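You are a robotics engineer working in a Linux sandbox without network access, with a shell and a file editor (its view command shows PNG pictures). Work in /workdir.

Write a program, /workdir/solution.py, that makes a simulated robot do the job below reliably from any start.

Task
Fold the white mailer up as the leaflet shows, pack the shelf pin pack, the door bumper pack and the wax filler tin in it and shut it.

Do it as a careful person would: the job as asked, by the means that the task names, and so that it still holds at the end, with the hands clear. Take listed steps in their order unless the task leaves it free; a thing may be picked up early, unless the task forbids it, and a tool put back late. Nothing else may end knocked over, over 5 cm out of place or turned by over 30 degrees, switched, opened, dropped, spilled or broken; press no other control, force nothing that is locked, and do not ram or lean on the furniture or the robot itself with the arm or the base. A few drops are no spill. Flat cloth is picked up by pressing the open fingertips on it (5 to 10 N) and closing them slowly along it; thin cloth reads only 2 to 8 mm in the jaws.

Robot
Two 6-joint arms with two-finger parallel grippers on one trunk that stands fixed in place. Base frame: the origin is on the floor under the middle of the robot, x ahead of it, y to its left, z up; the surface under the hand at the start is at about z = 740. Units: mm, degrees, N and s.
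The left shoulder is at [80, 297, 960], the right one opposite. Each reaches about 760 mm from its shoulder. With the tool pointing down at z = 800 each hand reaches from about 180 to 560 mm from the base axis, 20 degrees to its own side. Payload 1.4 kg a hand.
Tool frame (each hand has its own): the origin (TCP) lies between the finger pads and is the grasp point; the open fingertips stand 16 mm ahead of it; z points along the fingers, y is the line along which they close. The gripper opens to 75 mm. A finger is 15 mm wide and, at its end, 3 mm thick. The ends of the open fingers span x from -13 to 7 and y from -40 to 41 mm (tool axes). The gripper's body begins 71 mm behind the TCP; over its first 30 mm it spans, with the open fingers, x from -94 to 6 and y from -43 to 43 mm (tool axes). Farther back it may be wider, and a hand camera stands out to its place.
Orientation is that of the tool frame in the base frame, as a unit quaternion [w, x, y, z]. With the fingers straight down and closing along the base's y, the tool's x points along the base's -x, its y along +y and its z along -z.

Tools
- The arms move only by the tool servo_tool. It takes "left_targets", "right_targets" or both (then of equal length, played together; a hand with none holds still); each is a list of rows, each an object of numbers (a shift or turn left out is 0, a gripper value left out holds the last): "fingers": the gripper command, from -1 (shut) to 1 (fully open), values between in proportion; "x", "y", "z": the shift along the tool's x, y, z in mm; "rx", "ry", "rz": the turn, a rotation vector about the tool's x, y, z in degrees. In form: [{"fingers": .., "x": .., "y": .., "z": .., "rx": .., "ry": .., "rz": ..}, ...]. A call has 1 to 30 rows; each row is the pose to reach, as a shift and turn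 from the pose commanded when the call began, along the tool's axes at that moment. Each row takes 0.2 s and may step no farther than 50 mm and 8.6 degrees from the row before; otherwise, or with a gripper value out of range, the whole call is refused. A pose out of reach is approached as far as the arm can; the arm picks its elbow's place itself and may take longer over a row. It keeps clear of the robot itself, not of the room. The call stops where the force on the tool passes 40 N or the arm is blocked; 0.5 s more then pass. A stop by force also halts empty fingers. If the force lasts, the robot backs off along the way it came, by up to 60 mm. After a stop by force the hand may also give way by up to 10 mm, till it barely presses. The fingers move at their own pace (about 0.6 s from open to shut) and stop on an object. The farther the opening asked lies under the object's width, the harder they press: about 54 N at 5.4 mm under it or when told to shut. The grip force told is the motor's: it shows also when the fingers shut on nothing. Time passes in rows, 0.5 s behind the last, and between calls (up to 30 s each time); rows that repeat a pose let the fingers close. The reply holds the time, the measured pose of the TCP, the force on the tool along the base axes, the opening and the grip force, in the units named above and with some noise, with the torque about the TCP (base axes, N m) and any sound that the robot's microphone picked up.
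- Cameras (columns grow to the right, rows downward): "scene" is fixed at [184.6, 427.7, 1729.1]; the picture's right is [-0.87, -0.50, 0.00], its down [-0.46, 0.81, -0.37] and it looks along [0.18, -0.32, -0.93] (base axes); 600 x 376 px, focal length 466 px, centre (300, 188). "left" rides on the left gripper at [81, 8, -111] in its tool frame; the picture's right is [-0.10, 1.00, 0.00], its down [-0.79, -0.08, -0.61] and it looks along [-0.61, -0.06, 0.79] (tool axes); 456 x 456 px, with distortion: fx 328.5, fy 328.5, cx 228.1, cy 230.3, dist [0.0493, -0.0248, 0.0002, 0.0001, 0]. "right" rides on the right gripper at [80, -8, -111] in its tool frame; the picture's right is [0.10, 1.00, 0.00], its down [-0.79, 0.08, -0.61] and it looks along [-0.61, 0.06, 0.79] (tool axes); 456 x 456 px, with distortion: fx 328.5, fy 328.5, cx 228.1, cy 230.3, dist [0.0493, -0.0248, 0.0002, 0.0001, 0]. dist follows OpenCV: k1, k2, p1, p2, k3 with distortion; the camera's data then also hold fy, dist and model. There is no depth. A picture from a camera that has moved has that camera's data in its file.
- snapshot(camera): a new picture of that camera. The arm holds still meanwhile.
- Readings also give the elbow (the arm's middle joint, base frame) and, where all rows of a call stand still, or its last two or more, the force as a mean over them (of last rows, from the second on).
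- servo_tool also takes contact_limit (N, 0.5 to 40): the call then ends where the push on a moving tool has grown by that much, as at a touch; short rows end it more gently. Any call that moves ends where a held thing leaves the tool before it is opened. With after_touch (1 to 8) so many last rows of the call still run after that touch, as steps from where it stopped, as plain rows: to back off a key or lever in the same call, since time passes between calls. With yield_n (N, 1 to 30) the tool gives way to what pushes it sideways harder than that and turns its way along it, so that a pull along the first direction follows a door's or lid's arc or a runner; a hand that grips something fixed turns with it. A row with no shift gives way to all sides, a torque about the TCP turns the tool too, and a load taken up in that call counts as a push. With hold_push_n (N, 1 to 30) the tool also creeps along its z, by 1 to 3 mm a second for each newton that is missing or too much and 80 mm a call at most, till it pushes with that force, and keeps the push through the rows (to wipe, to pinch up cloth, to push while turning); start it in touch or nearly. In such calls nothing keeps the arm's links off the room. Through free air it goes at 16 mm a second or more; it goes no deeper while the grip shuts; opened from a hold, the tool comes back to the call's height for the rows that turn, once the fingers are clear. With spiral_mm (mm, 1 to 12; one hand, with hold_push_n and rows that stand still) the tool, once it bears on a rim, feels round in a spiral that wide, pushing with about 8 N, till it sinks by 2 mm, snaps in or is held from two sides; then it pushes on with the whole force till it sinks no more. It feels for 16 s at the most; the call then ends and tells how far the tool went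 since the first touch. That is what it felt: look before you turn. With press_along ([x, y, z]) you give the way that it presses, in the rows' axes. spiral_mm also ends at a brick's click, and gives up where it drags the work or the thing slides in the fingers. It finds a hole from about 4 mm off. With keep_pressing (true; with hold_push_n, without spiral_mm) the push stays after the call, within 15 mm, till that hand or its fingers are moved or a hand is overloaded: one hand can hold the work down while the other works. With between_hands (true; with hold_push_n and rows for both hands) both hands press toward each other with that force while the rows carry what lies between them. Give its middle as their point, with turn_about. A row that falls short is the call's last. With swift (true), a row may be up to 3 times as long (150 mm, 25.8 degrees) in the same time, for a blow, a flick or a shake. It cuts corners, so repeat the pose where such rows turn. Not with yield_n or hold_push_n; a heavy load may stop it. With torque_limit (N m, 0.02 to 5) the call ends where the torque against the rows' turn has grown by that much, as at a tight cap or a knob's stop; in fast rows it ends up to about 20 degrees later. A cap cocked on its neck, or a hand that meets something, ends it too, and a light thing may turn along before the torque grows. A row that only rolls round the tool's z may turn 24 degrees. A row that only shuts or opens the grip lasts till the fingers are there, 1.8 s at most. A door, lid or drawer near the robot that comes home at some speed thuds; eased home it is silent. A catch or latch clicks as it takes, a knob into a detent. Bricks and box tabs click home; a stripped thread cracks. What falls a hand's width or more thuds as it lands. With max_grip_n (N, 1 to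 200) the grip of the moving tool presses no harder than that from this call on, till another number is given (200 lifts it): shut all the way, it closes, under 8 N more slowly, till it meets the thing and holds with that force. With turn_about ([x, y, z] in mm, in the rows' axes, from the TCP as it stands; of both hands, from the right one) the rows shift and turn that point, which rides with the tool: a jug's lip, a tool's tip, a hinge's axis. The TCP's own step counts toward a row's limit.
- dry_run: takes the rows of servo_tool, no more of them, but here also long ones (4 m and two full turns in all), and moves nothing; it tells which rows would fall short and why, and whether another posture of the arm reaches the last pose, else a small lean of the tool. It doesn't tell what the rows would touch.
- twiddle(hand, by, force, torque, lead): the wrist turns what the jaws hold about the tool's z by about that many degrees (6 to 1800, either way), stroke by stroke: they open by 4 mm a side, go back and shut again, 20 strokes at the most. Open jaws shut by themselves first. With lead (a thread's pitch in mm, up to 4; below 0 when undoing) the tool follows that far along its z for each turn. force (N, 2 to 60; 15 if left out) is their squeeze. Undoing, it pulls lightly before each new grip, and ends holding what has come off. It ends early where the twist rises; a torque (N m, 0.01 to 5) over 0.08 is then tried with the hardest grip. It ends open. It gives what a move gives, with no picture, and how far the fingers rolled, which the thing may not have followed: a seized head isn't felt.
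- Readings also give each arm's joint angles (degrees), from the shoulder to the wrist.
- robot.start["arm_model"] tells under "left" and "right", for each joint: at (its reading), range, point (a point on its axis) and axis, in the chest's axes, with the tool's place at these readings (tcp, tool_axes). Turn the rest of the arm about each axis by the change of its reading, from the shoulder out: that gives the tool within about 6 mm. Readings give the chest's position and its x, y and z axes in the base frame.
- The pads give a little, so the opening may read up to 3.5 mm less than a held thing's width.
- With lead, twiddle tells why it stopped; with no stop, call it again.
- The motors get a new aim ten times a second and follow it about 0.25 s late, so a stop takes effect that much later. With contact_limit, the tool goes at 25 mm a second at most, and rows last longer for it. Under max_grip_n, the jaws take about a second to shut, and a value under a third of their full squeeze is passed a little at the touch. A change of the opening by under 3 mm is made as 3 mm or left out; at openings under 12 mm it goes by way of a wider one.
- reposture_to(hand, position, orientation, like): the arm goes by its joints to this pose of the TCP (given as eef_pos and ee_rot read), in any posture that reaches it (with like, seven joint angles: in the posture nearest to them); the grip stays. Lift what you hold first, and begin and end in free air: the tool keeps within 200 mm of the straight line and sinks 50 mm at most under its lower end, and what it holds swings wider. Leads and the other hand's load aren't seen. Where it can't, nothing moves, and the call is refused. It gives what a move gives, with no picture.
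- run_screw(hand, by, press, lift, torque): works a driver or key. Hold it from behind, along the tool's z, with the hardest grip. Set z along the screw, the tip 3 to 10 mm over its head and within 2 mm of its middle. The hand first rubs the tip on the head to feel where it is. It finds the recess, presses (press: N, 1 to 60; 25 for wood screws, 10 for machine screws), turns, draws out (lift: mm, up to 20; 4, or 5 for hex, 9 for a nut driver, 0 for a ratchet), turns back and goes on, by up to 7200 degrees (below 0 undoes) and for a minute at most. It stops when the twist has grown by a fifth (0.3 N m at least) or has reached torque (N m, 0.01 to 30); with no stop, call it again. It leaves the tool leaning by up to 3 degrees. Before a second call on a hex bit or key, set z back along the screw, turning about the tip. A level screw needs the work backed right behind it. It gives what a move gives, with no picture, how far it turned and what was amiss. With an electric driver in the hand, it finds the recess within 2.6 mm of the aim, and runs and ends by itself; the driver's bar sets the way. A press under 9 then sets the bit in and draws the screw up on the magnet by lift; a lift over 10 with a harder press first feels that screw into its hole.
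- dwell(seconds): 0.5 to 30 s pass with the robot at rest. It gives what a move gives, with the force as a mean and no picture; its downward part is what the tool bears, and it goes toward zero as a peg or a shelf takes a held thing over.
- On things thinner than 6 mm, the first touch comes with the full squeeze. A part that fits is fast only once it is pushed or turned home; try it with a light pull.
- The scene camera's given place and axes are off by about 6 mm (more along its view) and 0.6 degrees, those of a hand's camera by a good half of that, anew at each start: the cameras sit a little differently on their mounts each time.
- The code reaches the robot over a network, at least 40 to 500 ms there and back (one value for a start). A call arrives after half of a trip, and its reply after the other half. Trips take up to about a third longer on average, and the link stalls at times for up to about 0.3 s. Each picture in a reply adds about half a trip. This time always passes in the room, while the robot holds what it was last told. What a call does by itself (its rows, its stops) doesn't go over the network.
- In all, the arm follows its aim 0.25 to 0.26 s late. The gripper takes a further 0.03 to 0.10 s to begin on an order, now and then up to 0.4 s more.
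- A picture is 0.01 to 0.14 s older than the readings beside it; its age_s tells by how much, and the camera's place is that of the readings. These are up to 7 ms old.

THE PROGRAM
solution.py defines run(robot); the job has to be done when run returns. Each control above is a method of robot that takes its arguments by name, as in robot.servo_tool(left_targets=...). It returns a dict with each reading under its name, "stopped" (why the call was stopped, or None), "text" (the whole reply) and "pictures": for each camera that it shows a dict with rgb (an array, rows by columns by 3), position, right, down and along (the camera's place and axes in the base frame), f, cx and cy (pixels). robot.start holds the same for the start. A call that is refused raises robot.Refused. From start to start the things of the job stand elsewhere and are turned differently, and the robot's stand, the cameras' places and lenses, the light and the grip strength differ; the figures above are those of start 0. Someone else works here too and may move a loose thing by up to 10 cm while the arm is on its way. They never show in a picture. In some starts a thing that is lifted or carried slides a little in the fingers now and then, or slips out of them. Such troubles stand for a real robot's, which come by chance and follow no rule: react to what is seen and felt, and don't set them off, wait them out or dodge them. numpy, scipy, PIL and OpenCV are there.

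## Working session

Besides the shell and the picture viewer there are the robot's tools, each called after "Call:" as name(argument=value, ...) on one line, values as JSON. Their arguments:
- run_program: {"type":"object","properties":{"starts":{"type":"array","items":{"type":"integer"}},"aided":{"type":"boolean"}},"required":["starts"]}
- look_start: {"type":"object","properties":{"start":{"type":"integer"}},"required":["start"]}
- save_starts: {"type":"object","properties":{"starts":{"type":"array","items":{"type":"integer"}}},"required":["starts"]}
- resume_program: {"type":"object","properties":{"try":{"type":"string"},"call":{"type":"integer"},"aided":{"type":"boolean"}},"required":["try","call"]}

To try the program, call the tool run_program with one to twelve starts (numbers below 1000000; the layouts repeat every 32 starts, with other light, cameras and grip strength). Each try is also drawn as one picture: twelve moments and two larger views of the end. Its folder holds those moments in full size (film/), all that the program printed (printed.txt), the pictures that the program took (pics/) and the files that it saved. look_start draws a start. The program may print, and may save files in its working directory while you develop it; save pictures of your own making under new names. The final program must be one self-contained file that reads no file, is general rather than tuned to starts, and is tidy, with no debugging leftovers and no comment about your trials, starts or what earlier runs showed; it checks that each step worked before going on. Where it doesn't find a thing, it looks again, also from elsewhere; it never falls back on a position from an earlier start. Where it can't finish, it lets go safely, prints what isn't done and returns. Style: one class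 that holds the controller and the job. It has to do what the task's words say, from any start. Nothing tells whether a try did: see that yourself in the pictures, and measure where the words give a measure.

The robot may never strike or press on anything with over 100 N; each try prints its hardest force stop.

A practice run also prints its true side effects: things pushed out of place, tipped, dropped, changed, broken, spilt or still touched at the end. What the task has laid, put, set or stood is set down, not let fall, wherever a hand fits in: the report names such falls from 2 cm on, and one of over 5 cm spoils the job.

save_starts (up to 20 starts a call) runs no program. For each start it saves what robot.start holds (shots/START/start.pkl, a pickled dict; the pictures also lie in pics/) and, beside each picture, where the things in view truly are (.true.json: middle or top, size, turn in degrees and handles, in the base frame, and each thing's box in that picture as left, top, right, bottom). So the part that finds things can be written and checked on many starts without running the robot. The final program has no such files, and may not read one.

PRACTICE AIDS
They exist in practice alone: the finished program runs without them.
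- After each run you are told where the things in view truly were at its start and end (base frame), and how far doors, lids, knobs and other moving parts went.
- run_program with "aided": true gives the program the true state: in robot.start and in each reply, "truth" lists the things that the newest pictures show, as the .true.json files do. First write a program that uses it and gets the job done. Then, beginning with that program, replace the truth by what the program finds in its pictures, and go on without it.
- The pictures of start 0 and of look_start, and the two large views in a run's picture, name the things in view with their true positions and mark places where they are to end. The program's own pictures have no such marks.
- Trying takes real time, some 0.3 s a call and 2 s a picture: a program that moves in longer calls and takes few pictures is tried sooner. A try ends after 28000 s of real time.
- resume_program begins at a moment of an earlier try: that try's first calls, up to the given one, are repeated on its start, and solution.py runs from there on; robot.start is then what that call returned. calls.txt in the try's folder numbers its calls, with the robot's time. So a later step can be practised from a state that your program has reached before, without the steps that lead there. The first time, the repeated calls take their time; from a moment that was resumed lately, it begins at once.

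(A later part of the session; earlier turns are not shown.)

```bash
cd /workdir; python3 sumlog.py 055 | head -150
```

```text
#140 -> end [587] t=965 
  fetch 1 1 drag 2 carry 1 front 23/23/49/90; rfe -19/92; lfe -20/-20/-20/93; ri 24/27; li 27; rbe 23/23/50/93; lbe 21/21/48/92; rw 90; lw 90; tuck 0/44; lid ; L:jj.*.; R:jj....*.
    shel [-37 16 12] -1 t0 door [20 -12 11] -90 t0 wax [34 36 12] -180 t0
#143 -> end [567] t=1021 
  fetch 0 1 drag 2 carry 1 front 23/23/49/89; rfe -17/93; lfe -20/-20/-17/92; ri 24/27; li 28; rbe 23/24/50/93; lbe 24/24/52/92; rw 90; lw 90; tuck 0/46; lid ; L:j*.; R:j.*.
    shel [-43 10 12] -1 t0 door [29 -12 11] 90 t0 wax [33 34 12] 86 t0
#144 -> end [572] t=1145 
  fetch 0 1 drag 2 carry 1 front 24/24/49/90/90; rfe -20/92; lfe -20/-20/-19/93; ri 28; li 28; rbe 24/24/52/93; lbe 25/25/51/92; rw 89; lw 90; tuck 0/46; lid ; L:j..*.; R:j..*.
    shel [-39 11 12] 0 t0 door [25 -13 11] -89 t0 wax [31 31 20] -23 t23
#146 -> end [572] t=966 
  fetch 0 0 drag 2 carry 1 front 23/24/48/89; rfe -16/92; lfe -20/-20/-20/92; ri 27; li 27; rbe 24/24/51/92; lbe 24/24/51/88/92; rw 90; lw 88; tuck 0/46; lid ; L:j.*.; R:j..*.
    pack [402] sight wax NONE 
    shel [-39 5 12] 179 t0 door [33 -18 11] 90 t0 wax [36 36 12] -82 t0
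#147 -> end [620] t=1031 
  fetch 0 3 drag 3 carry 1 front 22/23/48/89; rfe -15/93; lfe -20/-20/-20/92; ri 24/27; li 26; rbe 24/25/51/93; lbe 25/25/52/92; rw 89; lw 89; tuck 0/41; lid ; L:jj..*.; R:jj.*.
    shel [-46 5 12] 0 t0 door [32 -18 11] 92 t0 wax [35 34 12] -46 t0
#151 -> end [561] t=1016 
  fetch 0 0 drag 2 carry 1 front 23/23/48/89; rfe -17/92; lfe -20/-20/-18/93; ri 24/27; li 27; rbe 21/21/49/92; lbe 25/25/52/92; rw 88; lw 90; tuck 0/42; lid ; L:jj..*.; R:jj.*.
    shel [-44 15 12] 1 t0 door [29 -17 11] 91 t0 wax [37 31 12] 52 t0
#153 -> end [566] t=976 
  fetch 1 0 drag 2 carry 1 front 24/24/49/89; rfe -18/92; lfe -20/-20/-20/93; ri 27; li 29; rbe 24/24/51/93; lbe 25/25/53/93; rw 90; lw 89; tuck 0/46; lid ; L:j*.; R:j..*.
    shel [-39 8 12] -1 t0 door [23 -19 11] -92 t0 wax [32 35 12] -13 t0
#155 -> end [565] t=925 
  fetch 1 0 drag 2 carry 1 front 24/24/48/90; rfe -19/93; lfe -20/-20/-19/93; ri 24/27; li 27; rbe 24/24/51/92; lbe 24/24/50/92; rw 88; lw 89; tuck 43; lid ; L:j..*.; R:j.*.
    shel [-46 8 12] 179 t0 door [20 -10 11] -91 t0 wax [36 35 12] 37 t0
#156 -> pack [385] t=744 
  fetch 0 0 drag 2 carry 1 front 23/23/48/90; rfe -19/93; lfe -20/-20/-19/93; ri 27; li 29; rbe 24/24/51/93; lbe 24/24/51/93; L:j*.; R:j..*.
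    calibrate [35] sight shel NONE 
    pack [391] sight wax NONE 
    pack [394] sight wax NONE 
    pack [397] sight wax NONE 
    pack  [410] TROUBLE the mailer is not to be seen @ study:776 study:1914 look:757 pack:1616 step_pack:1638
    pack  [428] TROUBLE the mailer is not to be seen @ study:776 study:1914 look:757 recover:1812
    pack  [434] TROUBLE the mailer is not to be seen @ study:776 study:1914 look:757 recover:1812
#157 -> end [640] t=1178 
  fetch 4 0 drag 3 carry 1 front 24/24/51/88; rfe -13/94; lfe -20/-20/-14/92; ri 0/25/27; li 27; rbe 25/25/55/92; lbe 25/25/52/93; rw 93/93/93; lw 89; tuck 0/46; lid ; L:jj.*.; R:j..*.
    crease_sides  [209] TROUBLE stopped in row 1 (left hand): the force on the tool passed its limit at 40 N (the readings are from after the @ pinch_up:1127 crease:11
    shel [-41 18 12] 172 t0 door [24 -14 11] -94 t0 wax [38 36 12] 63 t0
#158 -> calibrate [0] t=0 
  fetch 0 0 drag 0 carry 0 
    calibrate  [34] TROUBLE the mailer is not to be seen @ study:776 study:1914 calibrate:890 calibrate:1935 step_calibrate:1348
    calibrate  [57] TROUBLE the mailer is not to be seen @ study:776 study:1914 calibrate:890 calibrate:1935 step_calibrate:1348
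    calibrate  [64] TROUBLE the mailer is not to be seen @ study:776 study:1914 calibrate:890 calibrate:1935 step_calibrate:1348
#159 -> end [632] t=1158 
  fetch 1 0 drag 2 carry 1 front 24/24/49/90; rfe -19/92; lfe -20/-20/-20/93; ri 24/28; li 27; rbe 23/23/51/92; lbe 23/23/52/92; rw 89; lw 89; tuck 43; lid ; L:j.*.; R:j..*.
    right_side  [385] TROUBLE the mailer is not to be seen @ study:776 study:1914 look:757 roll_side:1275 step_right_side:1449
    shel [-42 16 12] 1 t0 door [28 -15 11] 90 t0 wax [35 36 12] -33 t0
```

```bash
cd /workdir; cat runs/055_start158/log.txt | cut -c1-260 | head -80; ls runs/055_start158 runs/055_start158/pics | head -40
```

```text
== calibrate [0] t=0
[2] look calibrate 0.67 e[ 25.9 -20.4   0. ]  B(321,85,-103,0)
[33] look calibrate 0.64 e[ 21.7 -24.1   0.7] 
  [34] TROUBLE the mailer is not to be seen @ study:776 study:1914 calibrate:890 calibrate:1935 step_calibrate:1348
[37] then l [445 -139 203] e[-1 -3 3] F[0 0 -1] g75.1/0
[37] then r [449 665 201] e[3 1 1] F[-2 0 0] g75.1/0
[41] look calibrate 0.42 e[ 526.5 -122.1   14.4] 
[56] look calibrate 0.41 e[ 526.3 -120.2   14.2] 
  [57] TROUBLE the mailer is not to be seen @ study:776 study:1914 calibrate:890 calibrate:1935 step_calibrate:1348
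[60] then l [-155 72 202] e[-5 0 2] F[1 0 0] g75.1/0
[60] then r [-155 -730 204] e[-5 -2 4] F[1 1 -1] g75.1/0
  [64] TROUBLE the mailer is not to be seen @ study:776 study:1914 calibrate:890 calibrate:1935 step_calibrate:1348
[67] then l [444 -137 199] e[-2 -1 -1] F[0 -1 0] g75.1/0
[67] then r [446 664 200] e[0 0 0] F[1 0 1] g75.1/0
  File study:776 < study:1914 < calibrate:890 < calibrate:1935 < step_calibrate:1348 < attempt:1823 < run:1951
Trouble('the mailer is not to be seen')
runs/055_start158:
calls.txt
film
film.png
log.txt
pics
printed.txt
rec.pkl
solution.py
states.pkl

runs/055_start158/pics:
000_left.json
000_left.png
000_right.json
000_right.png
000_scene.json
000_scene.png
002_scene.json
002_scene.png
004_left.json
004_left.png
007_left.json
007_left.png
009_left.json
009_left.png
011_left.json
011_left.png
014_left.json
014_left.png
016_left.json
016_left.png
021_right.json
021_right.png
024_right.json
024_right.png
026_right.json
026_right.png
029_right.json
029_right.png
```

```bash
cd /workdir; cat src/c_vision.py
```

```text
    # ---------------------------------------------------------------- seeing

    def develop(self, camera, picture):
        """Frees a picture of its distortion and marks where the arms hide the view."""
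        f, centre = picture['f'], np.array([picture['cx'], picture['cy']])
        lens = np.array([[f, 0, centre[0]], [0, picture.get('fy', f), centre[1]], [0, 0, 1]])
        ideal = np.array([[f, 0, centre[0]], [0, f, centre[1]], [0, 0, 1]])
        size = np.array(picture['rgb'].shape[1::-1])
        maps = cv2.initUndistortRectifyMap(lens, np.array(picture.get('dist', [0] * 5), float), None, ideal, size, cv2.CV_32FC1)
        rgb = cv2.remap(np.asarray(picture['rgb'], np.float32), *maps, cv2.INTER_CUBIC, borderMode=cv2.BORDER_REPLICATE)
        rgb = np.maximum(cv2.GaussianBlur(rgb, (0, 0), 0.6), 0)
        shot = SimpleNamespace(camera=camera, f=f, centre=centre, size=size, rgb=rgb, given=self.given(picture),
                               light=np.log(rgb[..., 2] * 0.5 + rgb[..., 1] * 0.5 + 15), wobble=np.zeros(6))
        if camera in SIGN:
            shot.q = self.joints(camera, shot.given @ inv(self.bracket[camera]))
        free = np.zeros(rgb.shape[:2], np.uint8)
        free[(maps[0] > 1) & (maps[1] > 1) & (maps[0] < size[0] - 2) & (maps[1] < size[1] - 2)] = 1
        for hand in SIGN:
            parts = arm_parts(self.limbs(hand, shot.q if hand == camera else self.joints(hand)), self.opening(hand))
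            for corners in parts[-3:] if hand == camera else parts:
                uv, depth = pixels(shot, self.viewpoint(shot), corners)
                if depth.max() > 40:
                    cv2.fillConvexPoly(free, cv2.convexHull(uv.astype(np.int32)), 0)
        shot.free = cv2.erode(free, np.ones((7, 7)))
        return shot

    @staticmethod
    def given(picture):
        axes = np.c_[picture['right'], picture['down'], picture['along']]
        return pose(Rotation.from_matrix(axes).as_matrix(), picture['position'])

    def shoot(self, camera):
        return self.develop(camera, self.robot.snapshot(camera=camera)['pictures'][camera])

    def viewpoint(self, shot):
        """The camera's pose for a picture, with all that is known of its errors."""
        name = shot.camera
        T = self.place(name, shot.q) @ self.bracket[name] if name in SIGN else shot.given
        return T @ awry(self.error[name]) @ awry(shot.wobble)

    def frames(self):
        """For each panel, the move from its place in the flat blank to where it is."""
        return np.array([self.panel(name) for name in NAMES]) @ UNFOLD

    def match(self, shots, doubt, reach):
        """Sets the mailer's edges against the pictures. Tells for each point its panel, how it moves
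        with each unknown, the steps of brightness near it, and how near the camera is."""
        frames, found = self.frames(), []
        for i, shot in enumerate(shots):
            camera = self.viewpoint(shot)
            owner, place, slope = visible_edges(frames, shot, camera)
            if not len(owner):
                continue
            wrench, blocks = np.c_[slope, np.radians(np.cross(place, slope))], []
            for key, sigma in doubt.items():
                twists = np.zeros((len(sigma), 6))
                if key in ('box', shot.camera, i) or key in PANELS:
                    for k, change in enumerate(np.eye(len(sigma)) * 1e-3):
                        before = self.panel(key if key in PANELS else 'floor')
                        self.nudge(shots, key, change)
                        D = camera @ inv(self.viewpoint(shot)) @ self.panel(key if key in PANELS else 'floor') @ inv(before)
                        self.nudge(shots, key, -change)
                        twists[k] = np.r_[D[:3, 3], turn_of(D)] * 1e3
                blocks.append(wrench @ twists.T * (CARRIES[key][owner, None] if key in PANELS else 1))
            off, clear, free = steps_near(shot, pixels(shot, camera, place)[0], unit(slope @ camera[:3, :2]), reach)
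            found.append([a[free] for a in (owner, np.hstack(blocks), off, clear, norm(place - camera[:3, 3]))])
        if not found:
            raise Trouble('the mailer is out of sight')
        return [np.concatenate(parts) for parts in zip(*found)]

    def nudge(self, shots, key, change):
        if key == 'box':
            self.box = flat(*(unflat(self.box) + change))
        elif key in PANELS:
            self.angle[key] += change[0]
        elif key in self.error:
            self.error[key] += change
            self.stand.update({key: self.footing(key)} if key in SIGN else {})
        else:
            shots[key].wobble += change

    def fit(self, shots, doubt, search=True):
        """Adjusts the unknowns, each known so far to within its doubt, till the mailer's edges fall on
        those in the pictures. Tells the doubt that is left and the share of edges that were found."""
        doubt = {key: np.atleast_1d(np.array(sigma, float)) for key, sigma in doubt.items()}
        ends = np.cumsum([len(sigma) for sigma in doubt.values()])
        where = {key: slice(end - len(sigma), end) for (key, sigma), end in zip(doubt.items(), ends)}
        sigma = np.hstack(list(doubt.values()))
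        moved = np.hstack([shots[key].wobble if isinstance(key, int) else self.error.get(key, 0 * doubt[key]) for key in doubt])
        spread = sigma.copy()
        for key in ['box'] + [name for name in NAMES if doubt.get(name, 0) > 2.5] if search else []:
            part, size = where[key], doubt[key]
            if key == 'box':
                grid, starts, spread[part] = np.array(list(product(np.linspace(-2.6, 2.6, 19), repeat=3))) * size, [0], size / 7
            else:
                n = int(size[0] * 0.3 + 0.5)
                grid, starts, spread[part] = np.arange(-4, 4.1)[:, None], 8 * np.arange(-n, n + 1), 0.6
            best = (-np.inf, None)
            for start in starts:
                self.nudge(shots, key, start + 0 * size)
                owner, J, off, clear, _ = self.match(shots, doubt, 60 if key == 'box' else 30)
                self.nudge(shots, key, -start + 0 * size)
                use = np.ones(len(J), bool) if key == 'box' else CARRIES[key][owner]
                J, off, clear = J[use], off[use], clear[use]
                width = np.sqrt(1 + J ** 2 @ spread ** 2)[:, None]
                table = (clear[..., None] * np.exp(-0.5 * ((np.arange(-64, 65) - off[..., None]) / width[..., None]) ** 2)).max(1)
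                index = np.clip(J[:, part] @ grid.T + 64.5, 0, 128).astype(int)
                score = np.take_along_axis(table / np.sqrt(width), index, 1).sum(0) - 0.5 * (((start + grid) / size) ** 2).sum(1)
                best = max(best, (score.max(), start + grid[score.argmax()]), key=lambda choice: choice[0])
            self.nudge(shots, key, best[1])
            moved[part] += best[1]
        for loose in (1, 0.4, 0.1):
            owner, J, off, clear, distance = self.match(shots, doubt, 30 if loose == 1 else 12)
            change, rows = np.zeros(len(sigma)), np.arange(len(J))
            width = np.sqrt(J ** 2 @ spread ** 2) * loose * search + 1 + 2 * loose
            for share in (1, 1, 0.8, 0.6, 0.5):
                miss = off - (J @ change)[:, None]
                weights = clear / (1 + (miss / np.maximum(width * share, 1)[:, None]) ** 2) ** 2
                pick = weights.argmax(1)
                weight = weights[rows, pick] / np.maximum(width * share / 2, 1)
                information = J.T @ (J * weight[:, None]) + np.diag(sigma ** -2)
                change = np.linalg.solve(information, J.T @ (weight * off[rows, pick]) - moved / sigma ** 2)
            moved += change
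            for key, part in where.items():
                self.nudge(shots, key, change[part])
        left = np.sqrt(np.diag(np.linalg.inv(information)))
        met = ((abs(miss) < 2) & (clear > 0.1)).any(1)
        return SimpleNamespace(left={key: left[part] for key, part in where.items()}, owner=owner, met=met, distance=distance)

    def bent(self, name, angle, doubt=12):
        self.angle[name], self.doubt[name] = angle, doubt

    def fix(self, name, angle):
        self.angle[name] = angle
        self.doubt.pop(name, None)

    def look(self, *hands, doubt=5):
        """Measures the mailer's place and its flaps' angles with the scene camera and those of some hands."""
        return self.study([self.shoot(camera) for camera in ('scene', *hands)], doubt)

    def study(self, shots, doubt):
        """Fits the mailer to pictures; searches round its last place if it matches poorly there.
        Tells the share of its edges that were found."""
        box, angle, fits = self.box, dict(self.angle), []
        wobbles = {i: WOBBLE if shot.camera in SIGN else WOBBLE * (2, 2, 4, 0.3, 0.3, 0.3) for i, shot in enumerate(shots)}
        for handicap in (0, 0.12):
            if handicap:
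                self.scan(shots, unflat(box)[2] + np.arange(-45, 46, 3), 110 + 3 * doubt)
            found = self.fit(shots, {'box': (doubt, doubt, 0.4 * doubt), **wobbles, **self.doubt})
            fits.append((found.met.sum() / max(70, len(found.met)) - handicap, found, self.box, self.angle))
            self.box, self.angle = box, dict(angle)
            if fits[-1][0] > 0.6:
                break
            for shot in shots:
                shot.wobble[:] = 0
        share, found, *place = max(fits, key=lambda fit: fit[0])
        if share < 0.38:
            raise Trouble('the mailer is not to be seen')
        self.box, self.angle = place
        for name in self.doubt:
            afar = 0.25 if self.doubt[name] > 4 and 'ear' not in name else 0
            weight = CARRIES[name][found.owner] * np.where(found.distance < 400, 1, afar)
            if weight @ found.met > max(8, 0.65 * weight.sum()) and found.left[name][0] < 1.5:
                self.doubt[name] = 2
            else:
                self.angle[name] = angle[name]
        return share

    def measure(self, hand, *names):
        """Looks till the angles of these flaps are known, also from other places."""
        self.look(hand)
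        for name in names:
            for view in ((0, 0), (70, 20, 90), (-70, 20, -90), (0, 35)):
                middle = apply(self.panel(name), (*np.mean(PANELS[name][2], 0), 0))
                if self.doubt[name] > 4 and self.face(hand, middle, 130, *view):
                    self.look(hand)
            if self.doubt[name] > 4:
                raise Trouble(f'the {name} flap is not to be seen')

    def approach(self, hand, goal, gap, height=100, flap=None, doubt=5, **options):
        """Goes to the pose that `goal` tells and looks from there, above all at one flap; goes again
        if the mailer is found elsewhere."""
        if flap:
            self.doubt[flap] = max(self.doubt[flap], 8) if flap in self.doubt else 1
        for _ in range(3):
            T = goal()
            self.travel({hand: T}, {hand: gap}, height, **options)
            self.look(hand, doubt=doubt)
            if norm(apply(goal(), TIP) - apply(T, TIP)) < 10 and norm(turn_of(inv(T) @ goal())) < 10:
                return
        raise Trouble('the mailer does not stay in its place')

    def scan(self, shots, yaws, span=900):
        """Looks for the mailer's outline within a span of its last place, in pictures laid flat on the table."""
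        x, y = np.meshgrid(np.arange(0, 900, 4.0), np.arange(-400, 700, 4.0))
        field, best = np.zeros((2, *x.shape), np.float32), (-np.inf, None)
        for shot in shots:
            uv, depth = pixels(shot, self.viewpoint(shot), np.dstack([x, y, 0 * x + TABLE + 2]))
            uv = uv.astype(np.float32)
            light = cv2.GaussianBlur(cv2.remap(shot.light, uv, None, cv2.INTER_LINEAR), (0, 0), 0.7)
            fall = -np.array(np.gradient(light))[::-1]
            free = cv2.erode(cv2.remap(shot.free, uv, None, cv2.INTER_NEAREST), np.ones((3, 3))) * (depth > 30)
            field += fall / np.hypot(np.hypot(*fall), 0.06) * free
        field = [cv2.GaussianBlur(part, (0, 0), 1) for part in field]
        camera, place = self.viewpoint(shots[0]), unflat(self.box)[:2]
        whole = SimpleNamespace(f=shots[0].f, centre=np.array([2000, 2000]), size=np.array([4000, 4000]))
        for yaw in yaws:
            self.box = flat(*place, yaw)
            _, points, slope = visible_edges(self.frames(), whole, camera)
            sight = points - camera[:3, 3]
            cells = ((points + sight * ((TABLE + 2 - points[:, 2]) / sight[:, 2])[:, None])[:, :2] - place) / 4 + 90.5
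            stencil = np.zeros((181, 181, 2), np.float32)
            np.add.at(stencil, tuple(np.clip(cells, 0, 180).astype(int).T[::-1]), unit(slope[:, :2]))
            score = sum(cv2.filter2D(field[k], -1, stencil[..., k], borderType=cv2.BORDER_CONSTANT) for k in (0, 1))
            score *= np.hypot(x - place[0], y - place[1]) < span
            best = max(best, (score.max(), (x.flat[score.argmax()], y.flat[score.argmax()], yaw)), key=lambda choice: choice[0])
        self.box = flat(*best[1])

    def face(self, hand, target, distance, roll=0, lean=0, toward=0):
        """Takes a hand to where, that far from a point, its camera has it in free view; tells whether it got there.
        It rolls and leans as told, counted from the way to the shoulder, and leans on as the reach calls for."""
        home = heading(np.array([60, 300 * SIGN[hand]]) - target[:2])
        top = max(apply(self.panel(name), (max(outline)[0], 0, 0))[2] for name, (_, _, outline) in PANELS.items()) - TABLE
        for more in sorted(range(-24, 61, 6), key=abs):
            T = shift(*target) @ rz(home) @ ry(more) @ tool(roll, lean, toward) @ shift(distance * 0.3 - 36, 0, -distance)
            q, room = self.reach(hand, T)
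            if (room > 10 and clearance({**self.q, hand: q}) > 20 and headroom(T) > 50 and T[2, 3] > TABLE + 0.6 * distance
                    and T[0, 3] > 190 and not self.touches(hand, np.linspace(self.q[hand], q, 6)[2:], 20)):
                with suppress(Trouble):
                    self.travel({hand: T}, height=min(top + 65, 110))
                    return True
                break
        return False

    def survey(self, hand):
        """Pictures of the flat blank from many postures."""
        spots = apply(self.box, cuboid((-110, 110), (-62, 62, 140), [3]))
        spots = sorted(spots, key=lambda p: norm(p[:2] - (60, 300 * SIGN[hand])))
        views = ((270, 0), (130, 80), (190, 20, 28, 90), (110, 0, 36), (190, -20, 28, -90), (130, -80), (90, -20))
        return [self.shoot(hand) for i, view in enumerate(views) if self.face(hand, spots[i % 3], *view)]

    def register(self, shot):
        """Shifts a picture's viewpoint till it agrees with the blank; tells whether it shows enough of it."""
        box, camera = self.box, self.viewpoint(shot)
        self.fit([shot], {'box': (12, 12, 4), 0: (3, 3, 6, 1.5, 1.5, 1.5)})
        found = self.fit([shot], {'box': (3, 3, 1), 0: (6, 6, 9, 3, 3, 3)}, search=False)
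        D = inv(camera) @ box @ inv(self.box) @ self.viewpoint(shot)
        self.box, shot.wobble = box, np.r_[D[:3, 3], turn_of(D)]
        return found.met.sum() > max(40, 0.75 * len(found.met))

    def adjust(self, shots):
        """Finds the errors of the arms and cameras from pictures of the flat blank, leaving out
        pictures that don't agree with the rest; tells whether enough of them do."""
        shots = [shot for shot in shots if self.register(shot)]
        arm = (2.5, 2.5, 2.5, 0.35, 0.35, 0.35, 0.7, 0.6, 0.6, 2.5, 2, 3, 4, 4, 4, 0.3, 0.3, 0.01)
        while min(sum(shot.camera == hand for shot in shots) for hand in SIGN) >= 4:
            self.fit(shots, {'box': (30, 30, 5), 'scene': (5, 5, 9, 0.5, 0.5, 0.5), L: arm, R: arm,
                             **dict.fromkeys(range(len(shots)), WOBBLE)}, search=False)
            odd = [norm(shot.wobble / WOBBLE) for shot in shots]
            if max(odd) < 6:
                return True
            del shots[np.argmax(odd)]
        return False

    def calibrate(self):
        """Finds the blank and learns from pictures of it how the arms and cameras truly stand; tells the pictures."""
        first = self.develop('scene', self.robot.start['pictures']['scene'])
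        self.park(L, R)
        for _ in range(3):
            shots = [self.shoot('scene')]
            self.scan([first, *shots], range(-180, 180, 4))
            self.study(shots, 5)
            before = self.box
            for hand in SIGN:
                shots += self.survey(hand)
                self.park(hand)
            first = self.shoot('scene')
            self.study([first], 5)
            shots[0].wobble[:] = 0
            if norm(unflat(self.box) - unflat(before)) < 2 and self.adjust(shots):
                return shots
        raise Trouble('the pictures of the blank do not agree')

    def lay_flat(self, shot, x, y, height=0):
        """The logarithms of a picture's colours on a grid over the table, and where nothing hides the view."""
        camera, points = self.viewpoint(shot), np.dstack([x, y, 0 * x + TABLE + height])
        uv, depth = pixels(shot, camera, points)
        free = cv2.remap(shot.free, uv.astype(np.float32), None, cv2.INTER_NEAREST) * (depth > 30)
        free *= pierce(self.frames(), camera[:3, 3], points.reshape(-1, 3)).max(0).reshape(x.shape) < 0
        return np.log(cv2.remap(shot.rgb, uv.astype(np.float32), None, cv2.INTER_LINEAR) + 8), free

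    def table_edge(self, shots):
        """How far ahead the table begins: the farthest long edge that runs across before the robot."""
        x, y = np.meshgrid(np.arange(150, 410, 2.0), np.arange(-560, 500, 4.0))
        steps, seen = 0, 30
        for level, free in (self.lay_flat(shot, x, y) for shot in shots):
            free = cv2.erode(free, np.ones((3, 9)))[:, 3:-3]
            steps += (np.clip(norm(level[:, 6:] - level[:, :-6]) / 0.2 - 0.4, 0, 1) * free).sum(0)
            seen += free.sum(0)
        share = steps / seen
        return x[0, 3:-3][share >= min(0.68, share.max())].max() - 4

    def table_side(self, shots):
        """How far to the right the table is seen to be free of the dark strips that lie there."""
        x, y = np.meshgrid(self.near + np.arange(100, 300, 4.0), np.arange(-90, -240, -3.0))
        dark, seen = 0, 0
        for level, free in (self.lay_flat(shot, x, y) for shot in shots):
            if free.sum() > 300:
                dark += ((level.max(2) < np.percentile(level.max(2)[free > 0], 70) - 0.4) * free).sum(1)
                seen += free.sum(1)
        return y[np.logical_or(dark > 0.45 * seen, seen < 20)].max(initial=y.min())

    def tint(self, name, shot, middle, cells, size):
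        """The picture laid flat at the height of a thing's top: its hues, how much of that thing's colour
        they hold, and where nothing hides the view."""
        steps = (np.arange(2 * cells + 1) - cells) * size
        level, free = self.lay_flat(shot, *np.meshgrid(middle[0] + steps, middle[1] + steps), SIZES[name][2])
        hue = level[..., ::2] - level[..., 1:2]
        hue = (hue - (np.median(hue[free > 0], 0) if free.any() else 0)) @ rz(HUES[name][0])[:2, :2]
        return hue, (np.maximum(hue[..., 0] - 1.5 * abs(hue[..., 1]), 0) * free).astype(np.float32), free.astype(np.float32)

    def spot(self, name, shot, middle, span):
        """Looks for a thing within a span of a place. Tells how well the best find matches, and its (x, y, yaw)."""
        height = SIZES[name][2]
        eye, best = self.viewpoint(shot)[:3, 3], (0, None)
        blobs = cv2.GaussianBlur(np.minimum(self.tint(name, shot, middle, span // 4, 4.0)[1], 0.45), (0, 0), 3.5)
        blobs[:, middle[0] + 4 * (np.arange(len(blobs)) - span // 4) < self.near + 10] = 0
        peaks = np.argwhere((blobs == cv2.dilate(blobs, np.ones((11, 11)))) & (blobs > 0.06))
        for peak in sorted(peaks, key=lambda peak: -blobs[tuple(peak)])[:6]:
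            near = middle + (peak[::-1] - span // 4) * 4.0
            hue, tint, free = self.tint(name, shot, near, 75, 1.0)
            core = np.s_[55:96, 55:96]
            tint = np.minimum(tint / max(0.16, 0.7 * np.percentile(tint[core], 85)), 1)
            likeness = np.clip((HUES[name][1] - abs(heading((hue * tint[..., None] ** 2)[core].sum((0, 1))))) / 5, 0, 1)
            foot = (eye[:2] - near) * height / (eye[2] - TABLE)
            for yaw in ([0] if name == TIN else range(0, 180, 2)) if likeness else []:
                top = outline_of(name, yaw)
                outline = 0.875 * top if name == TIN else np.r_[top, top * (1 - height / (eye[2] - TABLE)) + foot]
                inside = np.zeros((131, 131), np.float32)
                cv2.fillConvexPoly(inside, cv2.convexHull(((outline + 65) * 16).astype(np.int32)), 1, shift=4)
                stencil = (3 * inside - 2 * cv2.dilate(inside, np.ones((7, 7)))) / inside.sum()
                score = cv2.filter2D((tint - 0.25) * free, -1, stencil, borderType=cv2.BORDER_CONSTANT)[50:101, 50:101]
                row, column = np.unravel_index(score.argmax(), score.shape)
                best = max(best, (score.max() * likeness, (near[0] + column - 25, near[1] + row - 25, yaw)),
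                           key=lambda choice: choice[0])
        return best

    def sight(self, name, shots, middle=(480, -40), span=360):
        """Notes the place of a thing if the pictures show it; tells whether they do."""
        score, place = max((self.spot(name, shot, np.array(middle), span) for shot in shots), key=lambda find: find[0])
        seen = score > (0.3 if span > 100 else 0.18)
        if seen:
            self.things[name] = place
        return seen

    def find(self, *names):
        """Looks all over the table for things, also from other places."""
        known = [self.things[name][:2] for name in names if name in self.things]
        for target in (None, *known, (400, -130), (600, -130), (450, -250), (300, -80), (450, 50), (680, -40)):
            if target is None or self.face(R, np.array([*target, TABLE]), 220):
                shots = [self.shoot('scene'), self.shoot(R)]
                names = [name for name in names if not self.sight(name, shots)]
                if not names:
                    return
        raise Trouble(f'the {names[0]} is not to be seen')
```

View /workdir/runs/055_start158/pics/002_scene.png

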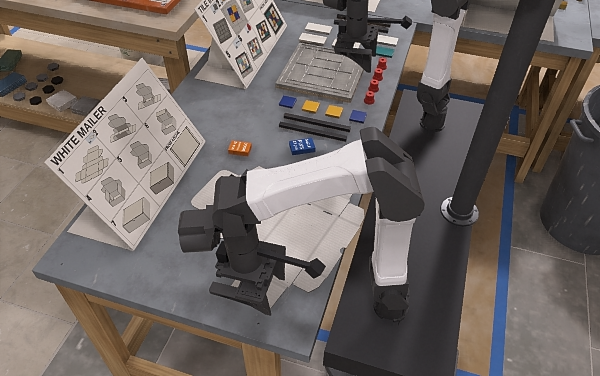

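```bash
cd /workdir; cat rp.py; cat off.py; ls runs/055_start158/pics | grep scene.png; cat src/dev.py
```

```text
# replay recorded looks:  rp.py dir... [-dCALL,CALL draws]
from off import *
def short(n): return ''.join(w[0] for w in n.split()) if ' ' in n else n
def load(d):
    j=start(0)[0]; rec=records(d); return j,{r['id']:r for r in rec if r['kind']=='shot'},[r for r in rec if r['kind']=='study'],[r for r in rec if r['kind']=='sight']
def setup(j,S,r):
    j.error={k:v.copy() for k,v in r['error'].items()}; j.stand={h:j.footing(h) for h in SIGN}; j.box=r['box']; j.angle=dict(r['angle']); j.doubt=dict(r.get('doubt',{}))
    return [reshot(j,S[i]) for i in r['ids']]
def replay(j,S,r,verbose=True):
    shots=setup(j,S,r); o=''; bad=False
    try: j.study(shots,r['arg'])
    except Trouble: o='LOST'; bad=True
    e=unflat(j.box)-r['B'][:3]-r['bias']; e[2]=wrap(e[2])
    if abs(e).max()>3.2: o+=f' e{e}'; bad=True
    for k in r['doubt']:
        d=j.angle[k]-r['truth'].get(k,np.nan)
        if abs(d)>max(3,j.doubt[k]) or (r['doubt'][k]>4 and j.doubt[k]>4 and k in r['truth']): o+=f' {short(k)}={j.angle[k]:.0f}({d:+.0f}~{j.doubt[k]:.0f})'; bad=True
    if bad and verbose: print(r['ids'][-1][0],r['who'],o)
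    return shots,bad
if __name__=='__main__':
    dr=[int(c) for a in sys.argv if a[:2]=='-d' for c in a[2:].split(',')]; ims=[]
    for d in [a for a in sys.argv[1:] if a[0]!='-']:
        j,S,T,_=load(d); print('#',d)
        for r in T:
            if r['bias'] is None or (dr and r['ids'][-1][0] not in dr) or not r['doubt']: continue
            shots,bad=replay(j,S,r)
            if dr: ims+=[draw(j,s,1,f'{s.id}') for s in shots[::-1]]
    if ims: sheet(ims,4,scale=.8 if len(ims)>2 else 1)
# offline access to the sources
import glob,pickle,json,time,sys
exec(''.join(open(f).read() for f in sorted(glob.glob('/workdir/src/[a-f]_*.py'))))
np.set_printoptions(precision=1,suppress=True,linewidth=200)
def start(n):
    st=pickle.load(open(f'/workdir/shots/{n}/start.pkl','rb'))
    th={t['name']:t for g in glob.glob(f'/workdir/shots/{n}/pics/*.true.json') for t in json.load(open(g))['things']}
    return Job(SimpleNamespace(start=st)),st,th
def draw(j,shot,S=1,text=''):
    im=np.clip(shot.rgb[...,::-1],0,255).astype(np.uint8).copy(); im[shot.free==0]=im[shot.free==0]*np.array([.8,.8,1])+np.array([0,0,0])
    cs,_=cv2.findContours(shot.free,cv2.RETR_LIST,cv2.CHAIN_APPROX_NONE); cv2.drawContours(im,cs,-1,(160,0,160),1)
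    im=cv2.resize(im,None,fx=S,fy=S,interpolation=cv2.INTER_CUBIC)
    C=j.viewpoint(shot); o,P,g=visible_edges(j.frames(),shot,C)
    if len(o):
        uv=pixels(shot,C,P)[0]; off,cl,fr=steps_near(shot,uv,unit(g@C[:3,:2]),6); met=((abs(off)<2)&(cl>.1)).any(1)
        for p,m,f in zip(uv,met,fr):
            if f: cv2.circle(im,tuple((((p+.5)*S-.5)*8).round().astype(int).tolist()),10,(0,220,0) if m else (0,0,255),-1,cv2.LINE_AA,3)
    cv2.putText(im,text,(3,14),0,.5,(0,255,255),1)
    return im
def sheet(ims,cols,out='/workdir/v/a.png',scale=1):
    h=max(i.shape[0] for i in ims); w=max(i.shape[1] for i in ims); M=np.zeros((h*-(-len(ims)//cols),w*cols,3),np.uint8)
    for k,i in enumerate(ims): M[k//cols*h:k//cols*h+i.shape[0],k%cols*w:k%cols*w+i.shape[1]]=i
    cv2.imwrite(out,cv2.resize(M,None,fx=scale,fy=scale,interpolation=cv2.INTER_AREA))
def records(d):
    f=open(f'/workdir/runs/{d}/rec.pkl','rb'); out=[]
    while True:
        try: out.append(pickle.load(f))
        except EOFError: return out
def reshot(j,r):
    j.reply=r['reply']; j.sent=r['sent']; j.bracket=r['bracket']; s=j.develop(r['cam'],{**r['p'],'rgb':cv2.imdecode(r['p']['rgb'],1)}); s.r=r; s.id=r['id']; return s
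000_scene.png
002_scene.png
040_scene.png
041_scene.png
042_scene.png
048_scene.png
066_scene.png
067_scene.png
068_scene.png
074_scene.png
075_scene.png

Job.STEPS=['calibrate','clear','turn','front','carry','front_ears','crease_sides','back_ears','left_side','right_side','pack','wings','tuck','lid']
FIRST=FIRST or 'calibrate'
import sys, pickle, traceback, builtins, time
np.set_printoptions(precision=1,suppress=True,linewidth=200)
LOG=open('log.txt','w')
def print(*a): LOG.write(' '.join(map(str,a))+'\n'); LOG.flush()
REC=open('rec.pkl','wb')
def tname(n):
    n=n[13:].replace(' wall top',' top').replace(' wall','').replace('lid wing','wing').replace(' flap','')
    return n
def short(n): return ''.join(w[0] for w in n.split()) if ' ' in n else n
class Proxy:
    def __init__(s,r,n): s.r=r; s.n=n; s.start=r.start; s.Refused=r.Refused; s.truth={}; s.age={}; s.B=None; s.eat(r.start)
    def eat(s,r):
        for t in r.get('truth',[]):
            if 'now' in t and t['name'].startswith('white mailer '): s.truth[tname(t['name'])]=t['now']; s.age[tname(t['name'])]=s.n
            if t['name']=='white mailer': s.B=(*t['centre'][:2],t['yaw'],t['tilt'])
            if not t['name'].startswith('white'): s.truth[t['name']]=t
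    def __getattr__(s,name):
        def call(**k):
            r=getattr(s.r,name)(**k); s.n+=1; s.eat(r)
            if r.get('stopped') or r.get('heard'): print(f'  [{s.n}] !!',(r.get('stopped') or '')[:70],r.get('heard',''))
            return r
        return call
class Dev(Job):
    seen={}; bias=None
    def note(s,tag,hand=None):
        p=s.robot; ch={k:v for k,v in p.truth.items() if k in PANELS and abs(v-s.seen.get(k,0))>(0.5 if k in('back','front') else 1.4)}; s.seen.update(ch); o=''
        if p.B and norm(np.subtract(p.B,s.seen.get('B',0)))>1.9: s.seen['B']=p.B; o=f' B{tuple(round(v) for v in p.B)}'.replace(', ',',')
        if hand:
            Bi=inv(s.box); t=apply(Bi@s.actual(hand),TIP); e=t-apply(Bi@s.aim(hand),TIP); I=lambda v:'['+' '.join(map(str,v.round().astype(int)))+']'
            o=f'{hand[0]} {I(t)} e{I(e)} F{I(Bi[:3,:3]@s.reply[hand+"_force"])} g{s.opening(hand)}/{s.reply[hand+"_grip_force"]:.0f}'+o
        print(f'[{p.n}] {tag}',o,*[f'{short(k)}:{v:.0f}' for k,v in ch.items()])
    def report(s):
        if s.robot.B: print('   items',*[f"{k[:4]} {apply(inv(flat(*s.robot.B[:3])),t['centre']).round()} {wrap(t['yaw']-s.robot.B[2]):.0f} t{t['tilt']}" for k,t in s.robot.truth.items() if k in SIZES])
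    def troubled(s,t):
        print(f'  [{s.robot.n}] TROUBLE',str(t)[:110],'@',' '.join(f'{f.name}:{f.lineno}' for f in traceback.extract_tb(t.__traceback__)[::-1] if f.name not in('stream','play','move','move_both','attempt','<listcomp>')))
        for c in ('scene',L,R): s.shoot(c)
        s.note('then',L); s.note('then',R)
    def keepit(s,**k): pickle.dump(k,REC); REC.flush()
    def develop(s,cam,p):
        shot=Job.develop(s,cam,p); r=s.robot; shot.id=(r.n,cam)
        s.keepit(kind='shot',id=shot.id,cam=cam,p={**p,'rgb':cv2.imencode('.jpg',np.asarray(p['rgb']),[1,97,0x7,0x111111])[1]},reply={k:v for k,v in s.reply.items() if k not in('pictures','truth','text')},
            sent=dict(s.sent),truth=dict(r.truth),B=r.B,box=s.box,angle=dict(s.angle),bracket=s.bracket,error=s.error)
        return shot
    def study(s,shots,doubt):
        p=s.robot; before=dict(s.doubt); fresh={k:v for k,v in p.truth.items() if k in PANELS and p.age.get(k,-9)>=p.n-len(shots)}; box0=s.box
        who=[f.name for f in traceback.extract_stack()[::-1] if f.name not in('study','look','measure','approach')][0]
        s.keepit(kind='study',ids=[x.id for x in shots],box=s.box,angle=dict(s.angle),doubt=before,arg=doubt,truth=fresh,B=p.B,error=s.error,bias=s.bias,who=who)
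        t0=time.process_time(); o=''
        try: share=Job.study(s,shots,doubt); o+=f'{share:.2f}'
        except Trouble:
            if not (FIX and p.B): raise
            o+='LOST'
        if p.B:
            e=unflat(s.box)-p.B[:3]-(0 if s.bias is None else s.bias); e[2]=wrap(e[2]); o+=f' e{e}' if abs(e).max()>2 else ''
            if FIX and s.bias is not None and (abs(e)>(6,6,2.5)).any(): s.box=flat(*(p.B[:3]+s.bias)); o+=' FIXBOX'
        for k in PANELS:
            d=s.angle[k]-fresh.get(k,s.angle[k])
            if before.get(k,0)>4 or abs(d)>3: o+=f' {short(k)}={s.angle[k]:.0f}({d:+.0f}~{s.doubt.get(k,0):.0f})'+'?'*(k not in fresh)
            if FIX and k in before and abs(d)>5 and not (s.doubt[k]>4 and who in('pinch_up','stand_up','twist_in','raise_back')): s.angle[k]=fresh[k]; o+='FIX'
        s.note(f'look {who} {o}'+(f' {time.process_time()-t0:.0f}s' if time.process_time()-t0>3 else ''))
        return share
    def sight(s,name,shots,middle=(480,-40),span=360):
        p=s.robot; s.keepit(kind='sight',name=name,ids=[x.id for x in shots],middle=middle,span=span,box=s.box,angle=dict(s.angle),truth=p.truth.get(name),error=s.error,bias=s.bias)
        ok=Job.sight(s,name,shots,middle,span); t=p.truth.get(name); o=''
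        if ok and t:
            b=np.zeros(3) if s.bias is None else s.bias; tr=np.array([*t['centre'][:2],t.get('yaw',0)])+b; e=s.things[name]-tr; e[2]=wrap(2*e[2])/2*(name!=TIN); o=f'e{e.round()}'
            if FIX and abs(e).max()>20: s.things[name]=tuple(tr); o+=' FIX'
        print(f'[{p.n}] sight {name[:4]}',np.round(s.things[name]) if ok else 'NONE',o); return ok
    def calibrate(s):
        shots=Job.calibrate(s)
        if s.robot.B: s.bias=unflat(s.box)-s.robot.B[:3]; s.bias[2]=0
        print('  bias',s.bias,'L',s.error[L][6:12],'R',s.error[R][6:12],'edge',s.table_edge(shots)); return shots
    def table_side(s,shots):
        y=Job.table_side(s,shots); print('  side',y); return y
def run(robot):
    st=pickle.loads(STATE) if STATE else None
    p=Proxy(robot,st['n'] if st else 0); j=Dev(p); states={}
    if st: j.__dict__.update(st['job']); p.truth={**st['truth'],**p.truth}; p.B=p.B or st['B']; Dev.seen=dict(st['truth'])
    def keep(name):
        states[name]=pickle.dumps(dict(n=p.n,job={k:v for k,v in j.__dict__.items() if k not in('robot','reply','found')},truth=p.truth,B=p.B)); pickle.dump(states,open('states.pkl','wb'))
    steps=Job.STEPS[Job.STEPS.index(FIRST):]
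    try:
        for name in steps:
            keep(name); print(f'== {name} [{p.n}] t={j.reply["time_s"]:.0f}')
            if name==UNTIL: break
            j.attempt(getattr(j,'step_'+name))
        else: keep('end'); print(f'== end [{p.n}] t={j.reply["time_s"]:.0f}')
    except Exception:
        print('  File '+' < '.join(f'{f.name}:{f.lineno}' for f in traceback.extract_tb(sys.exc_info()[2])[::-1])+'\n'+repr(sys.exc_info()[1]))
    return j
```

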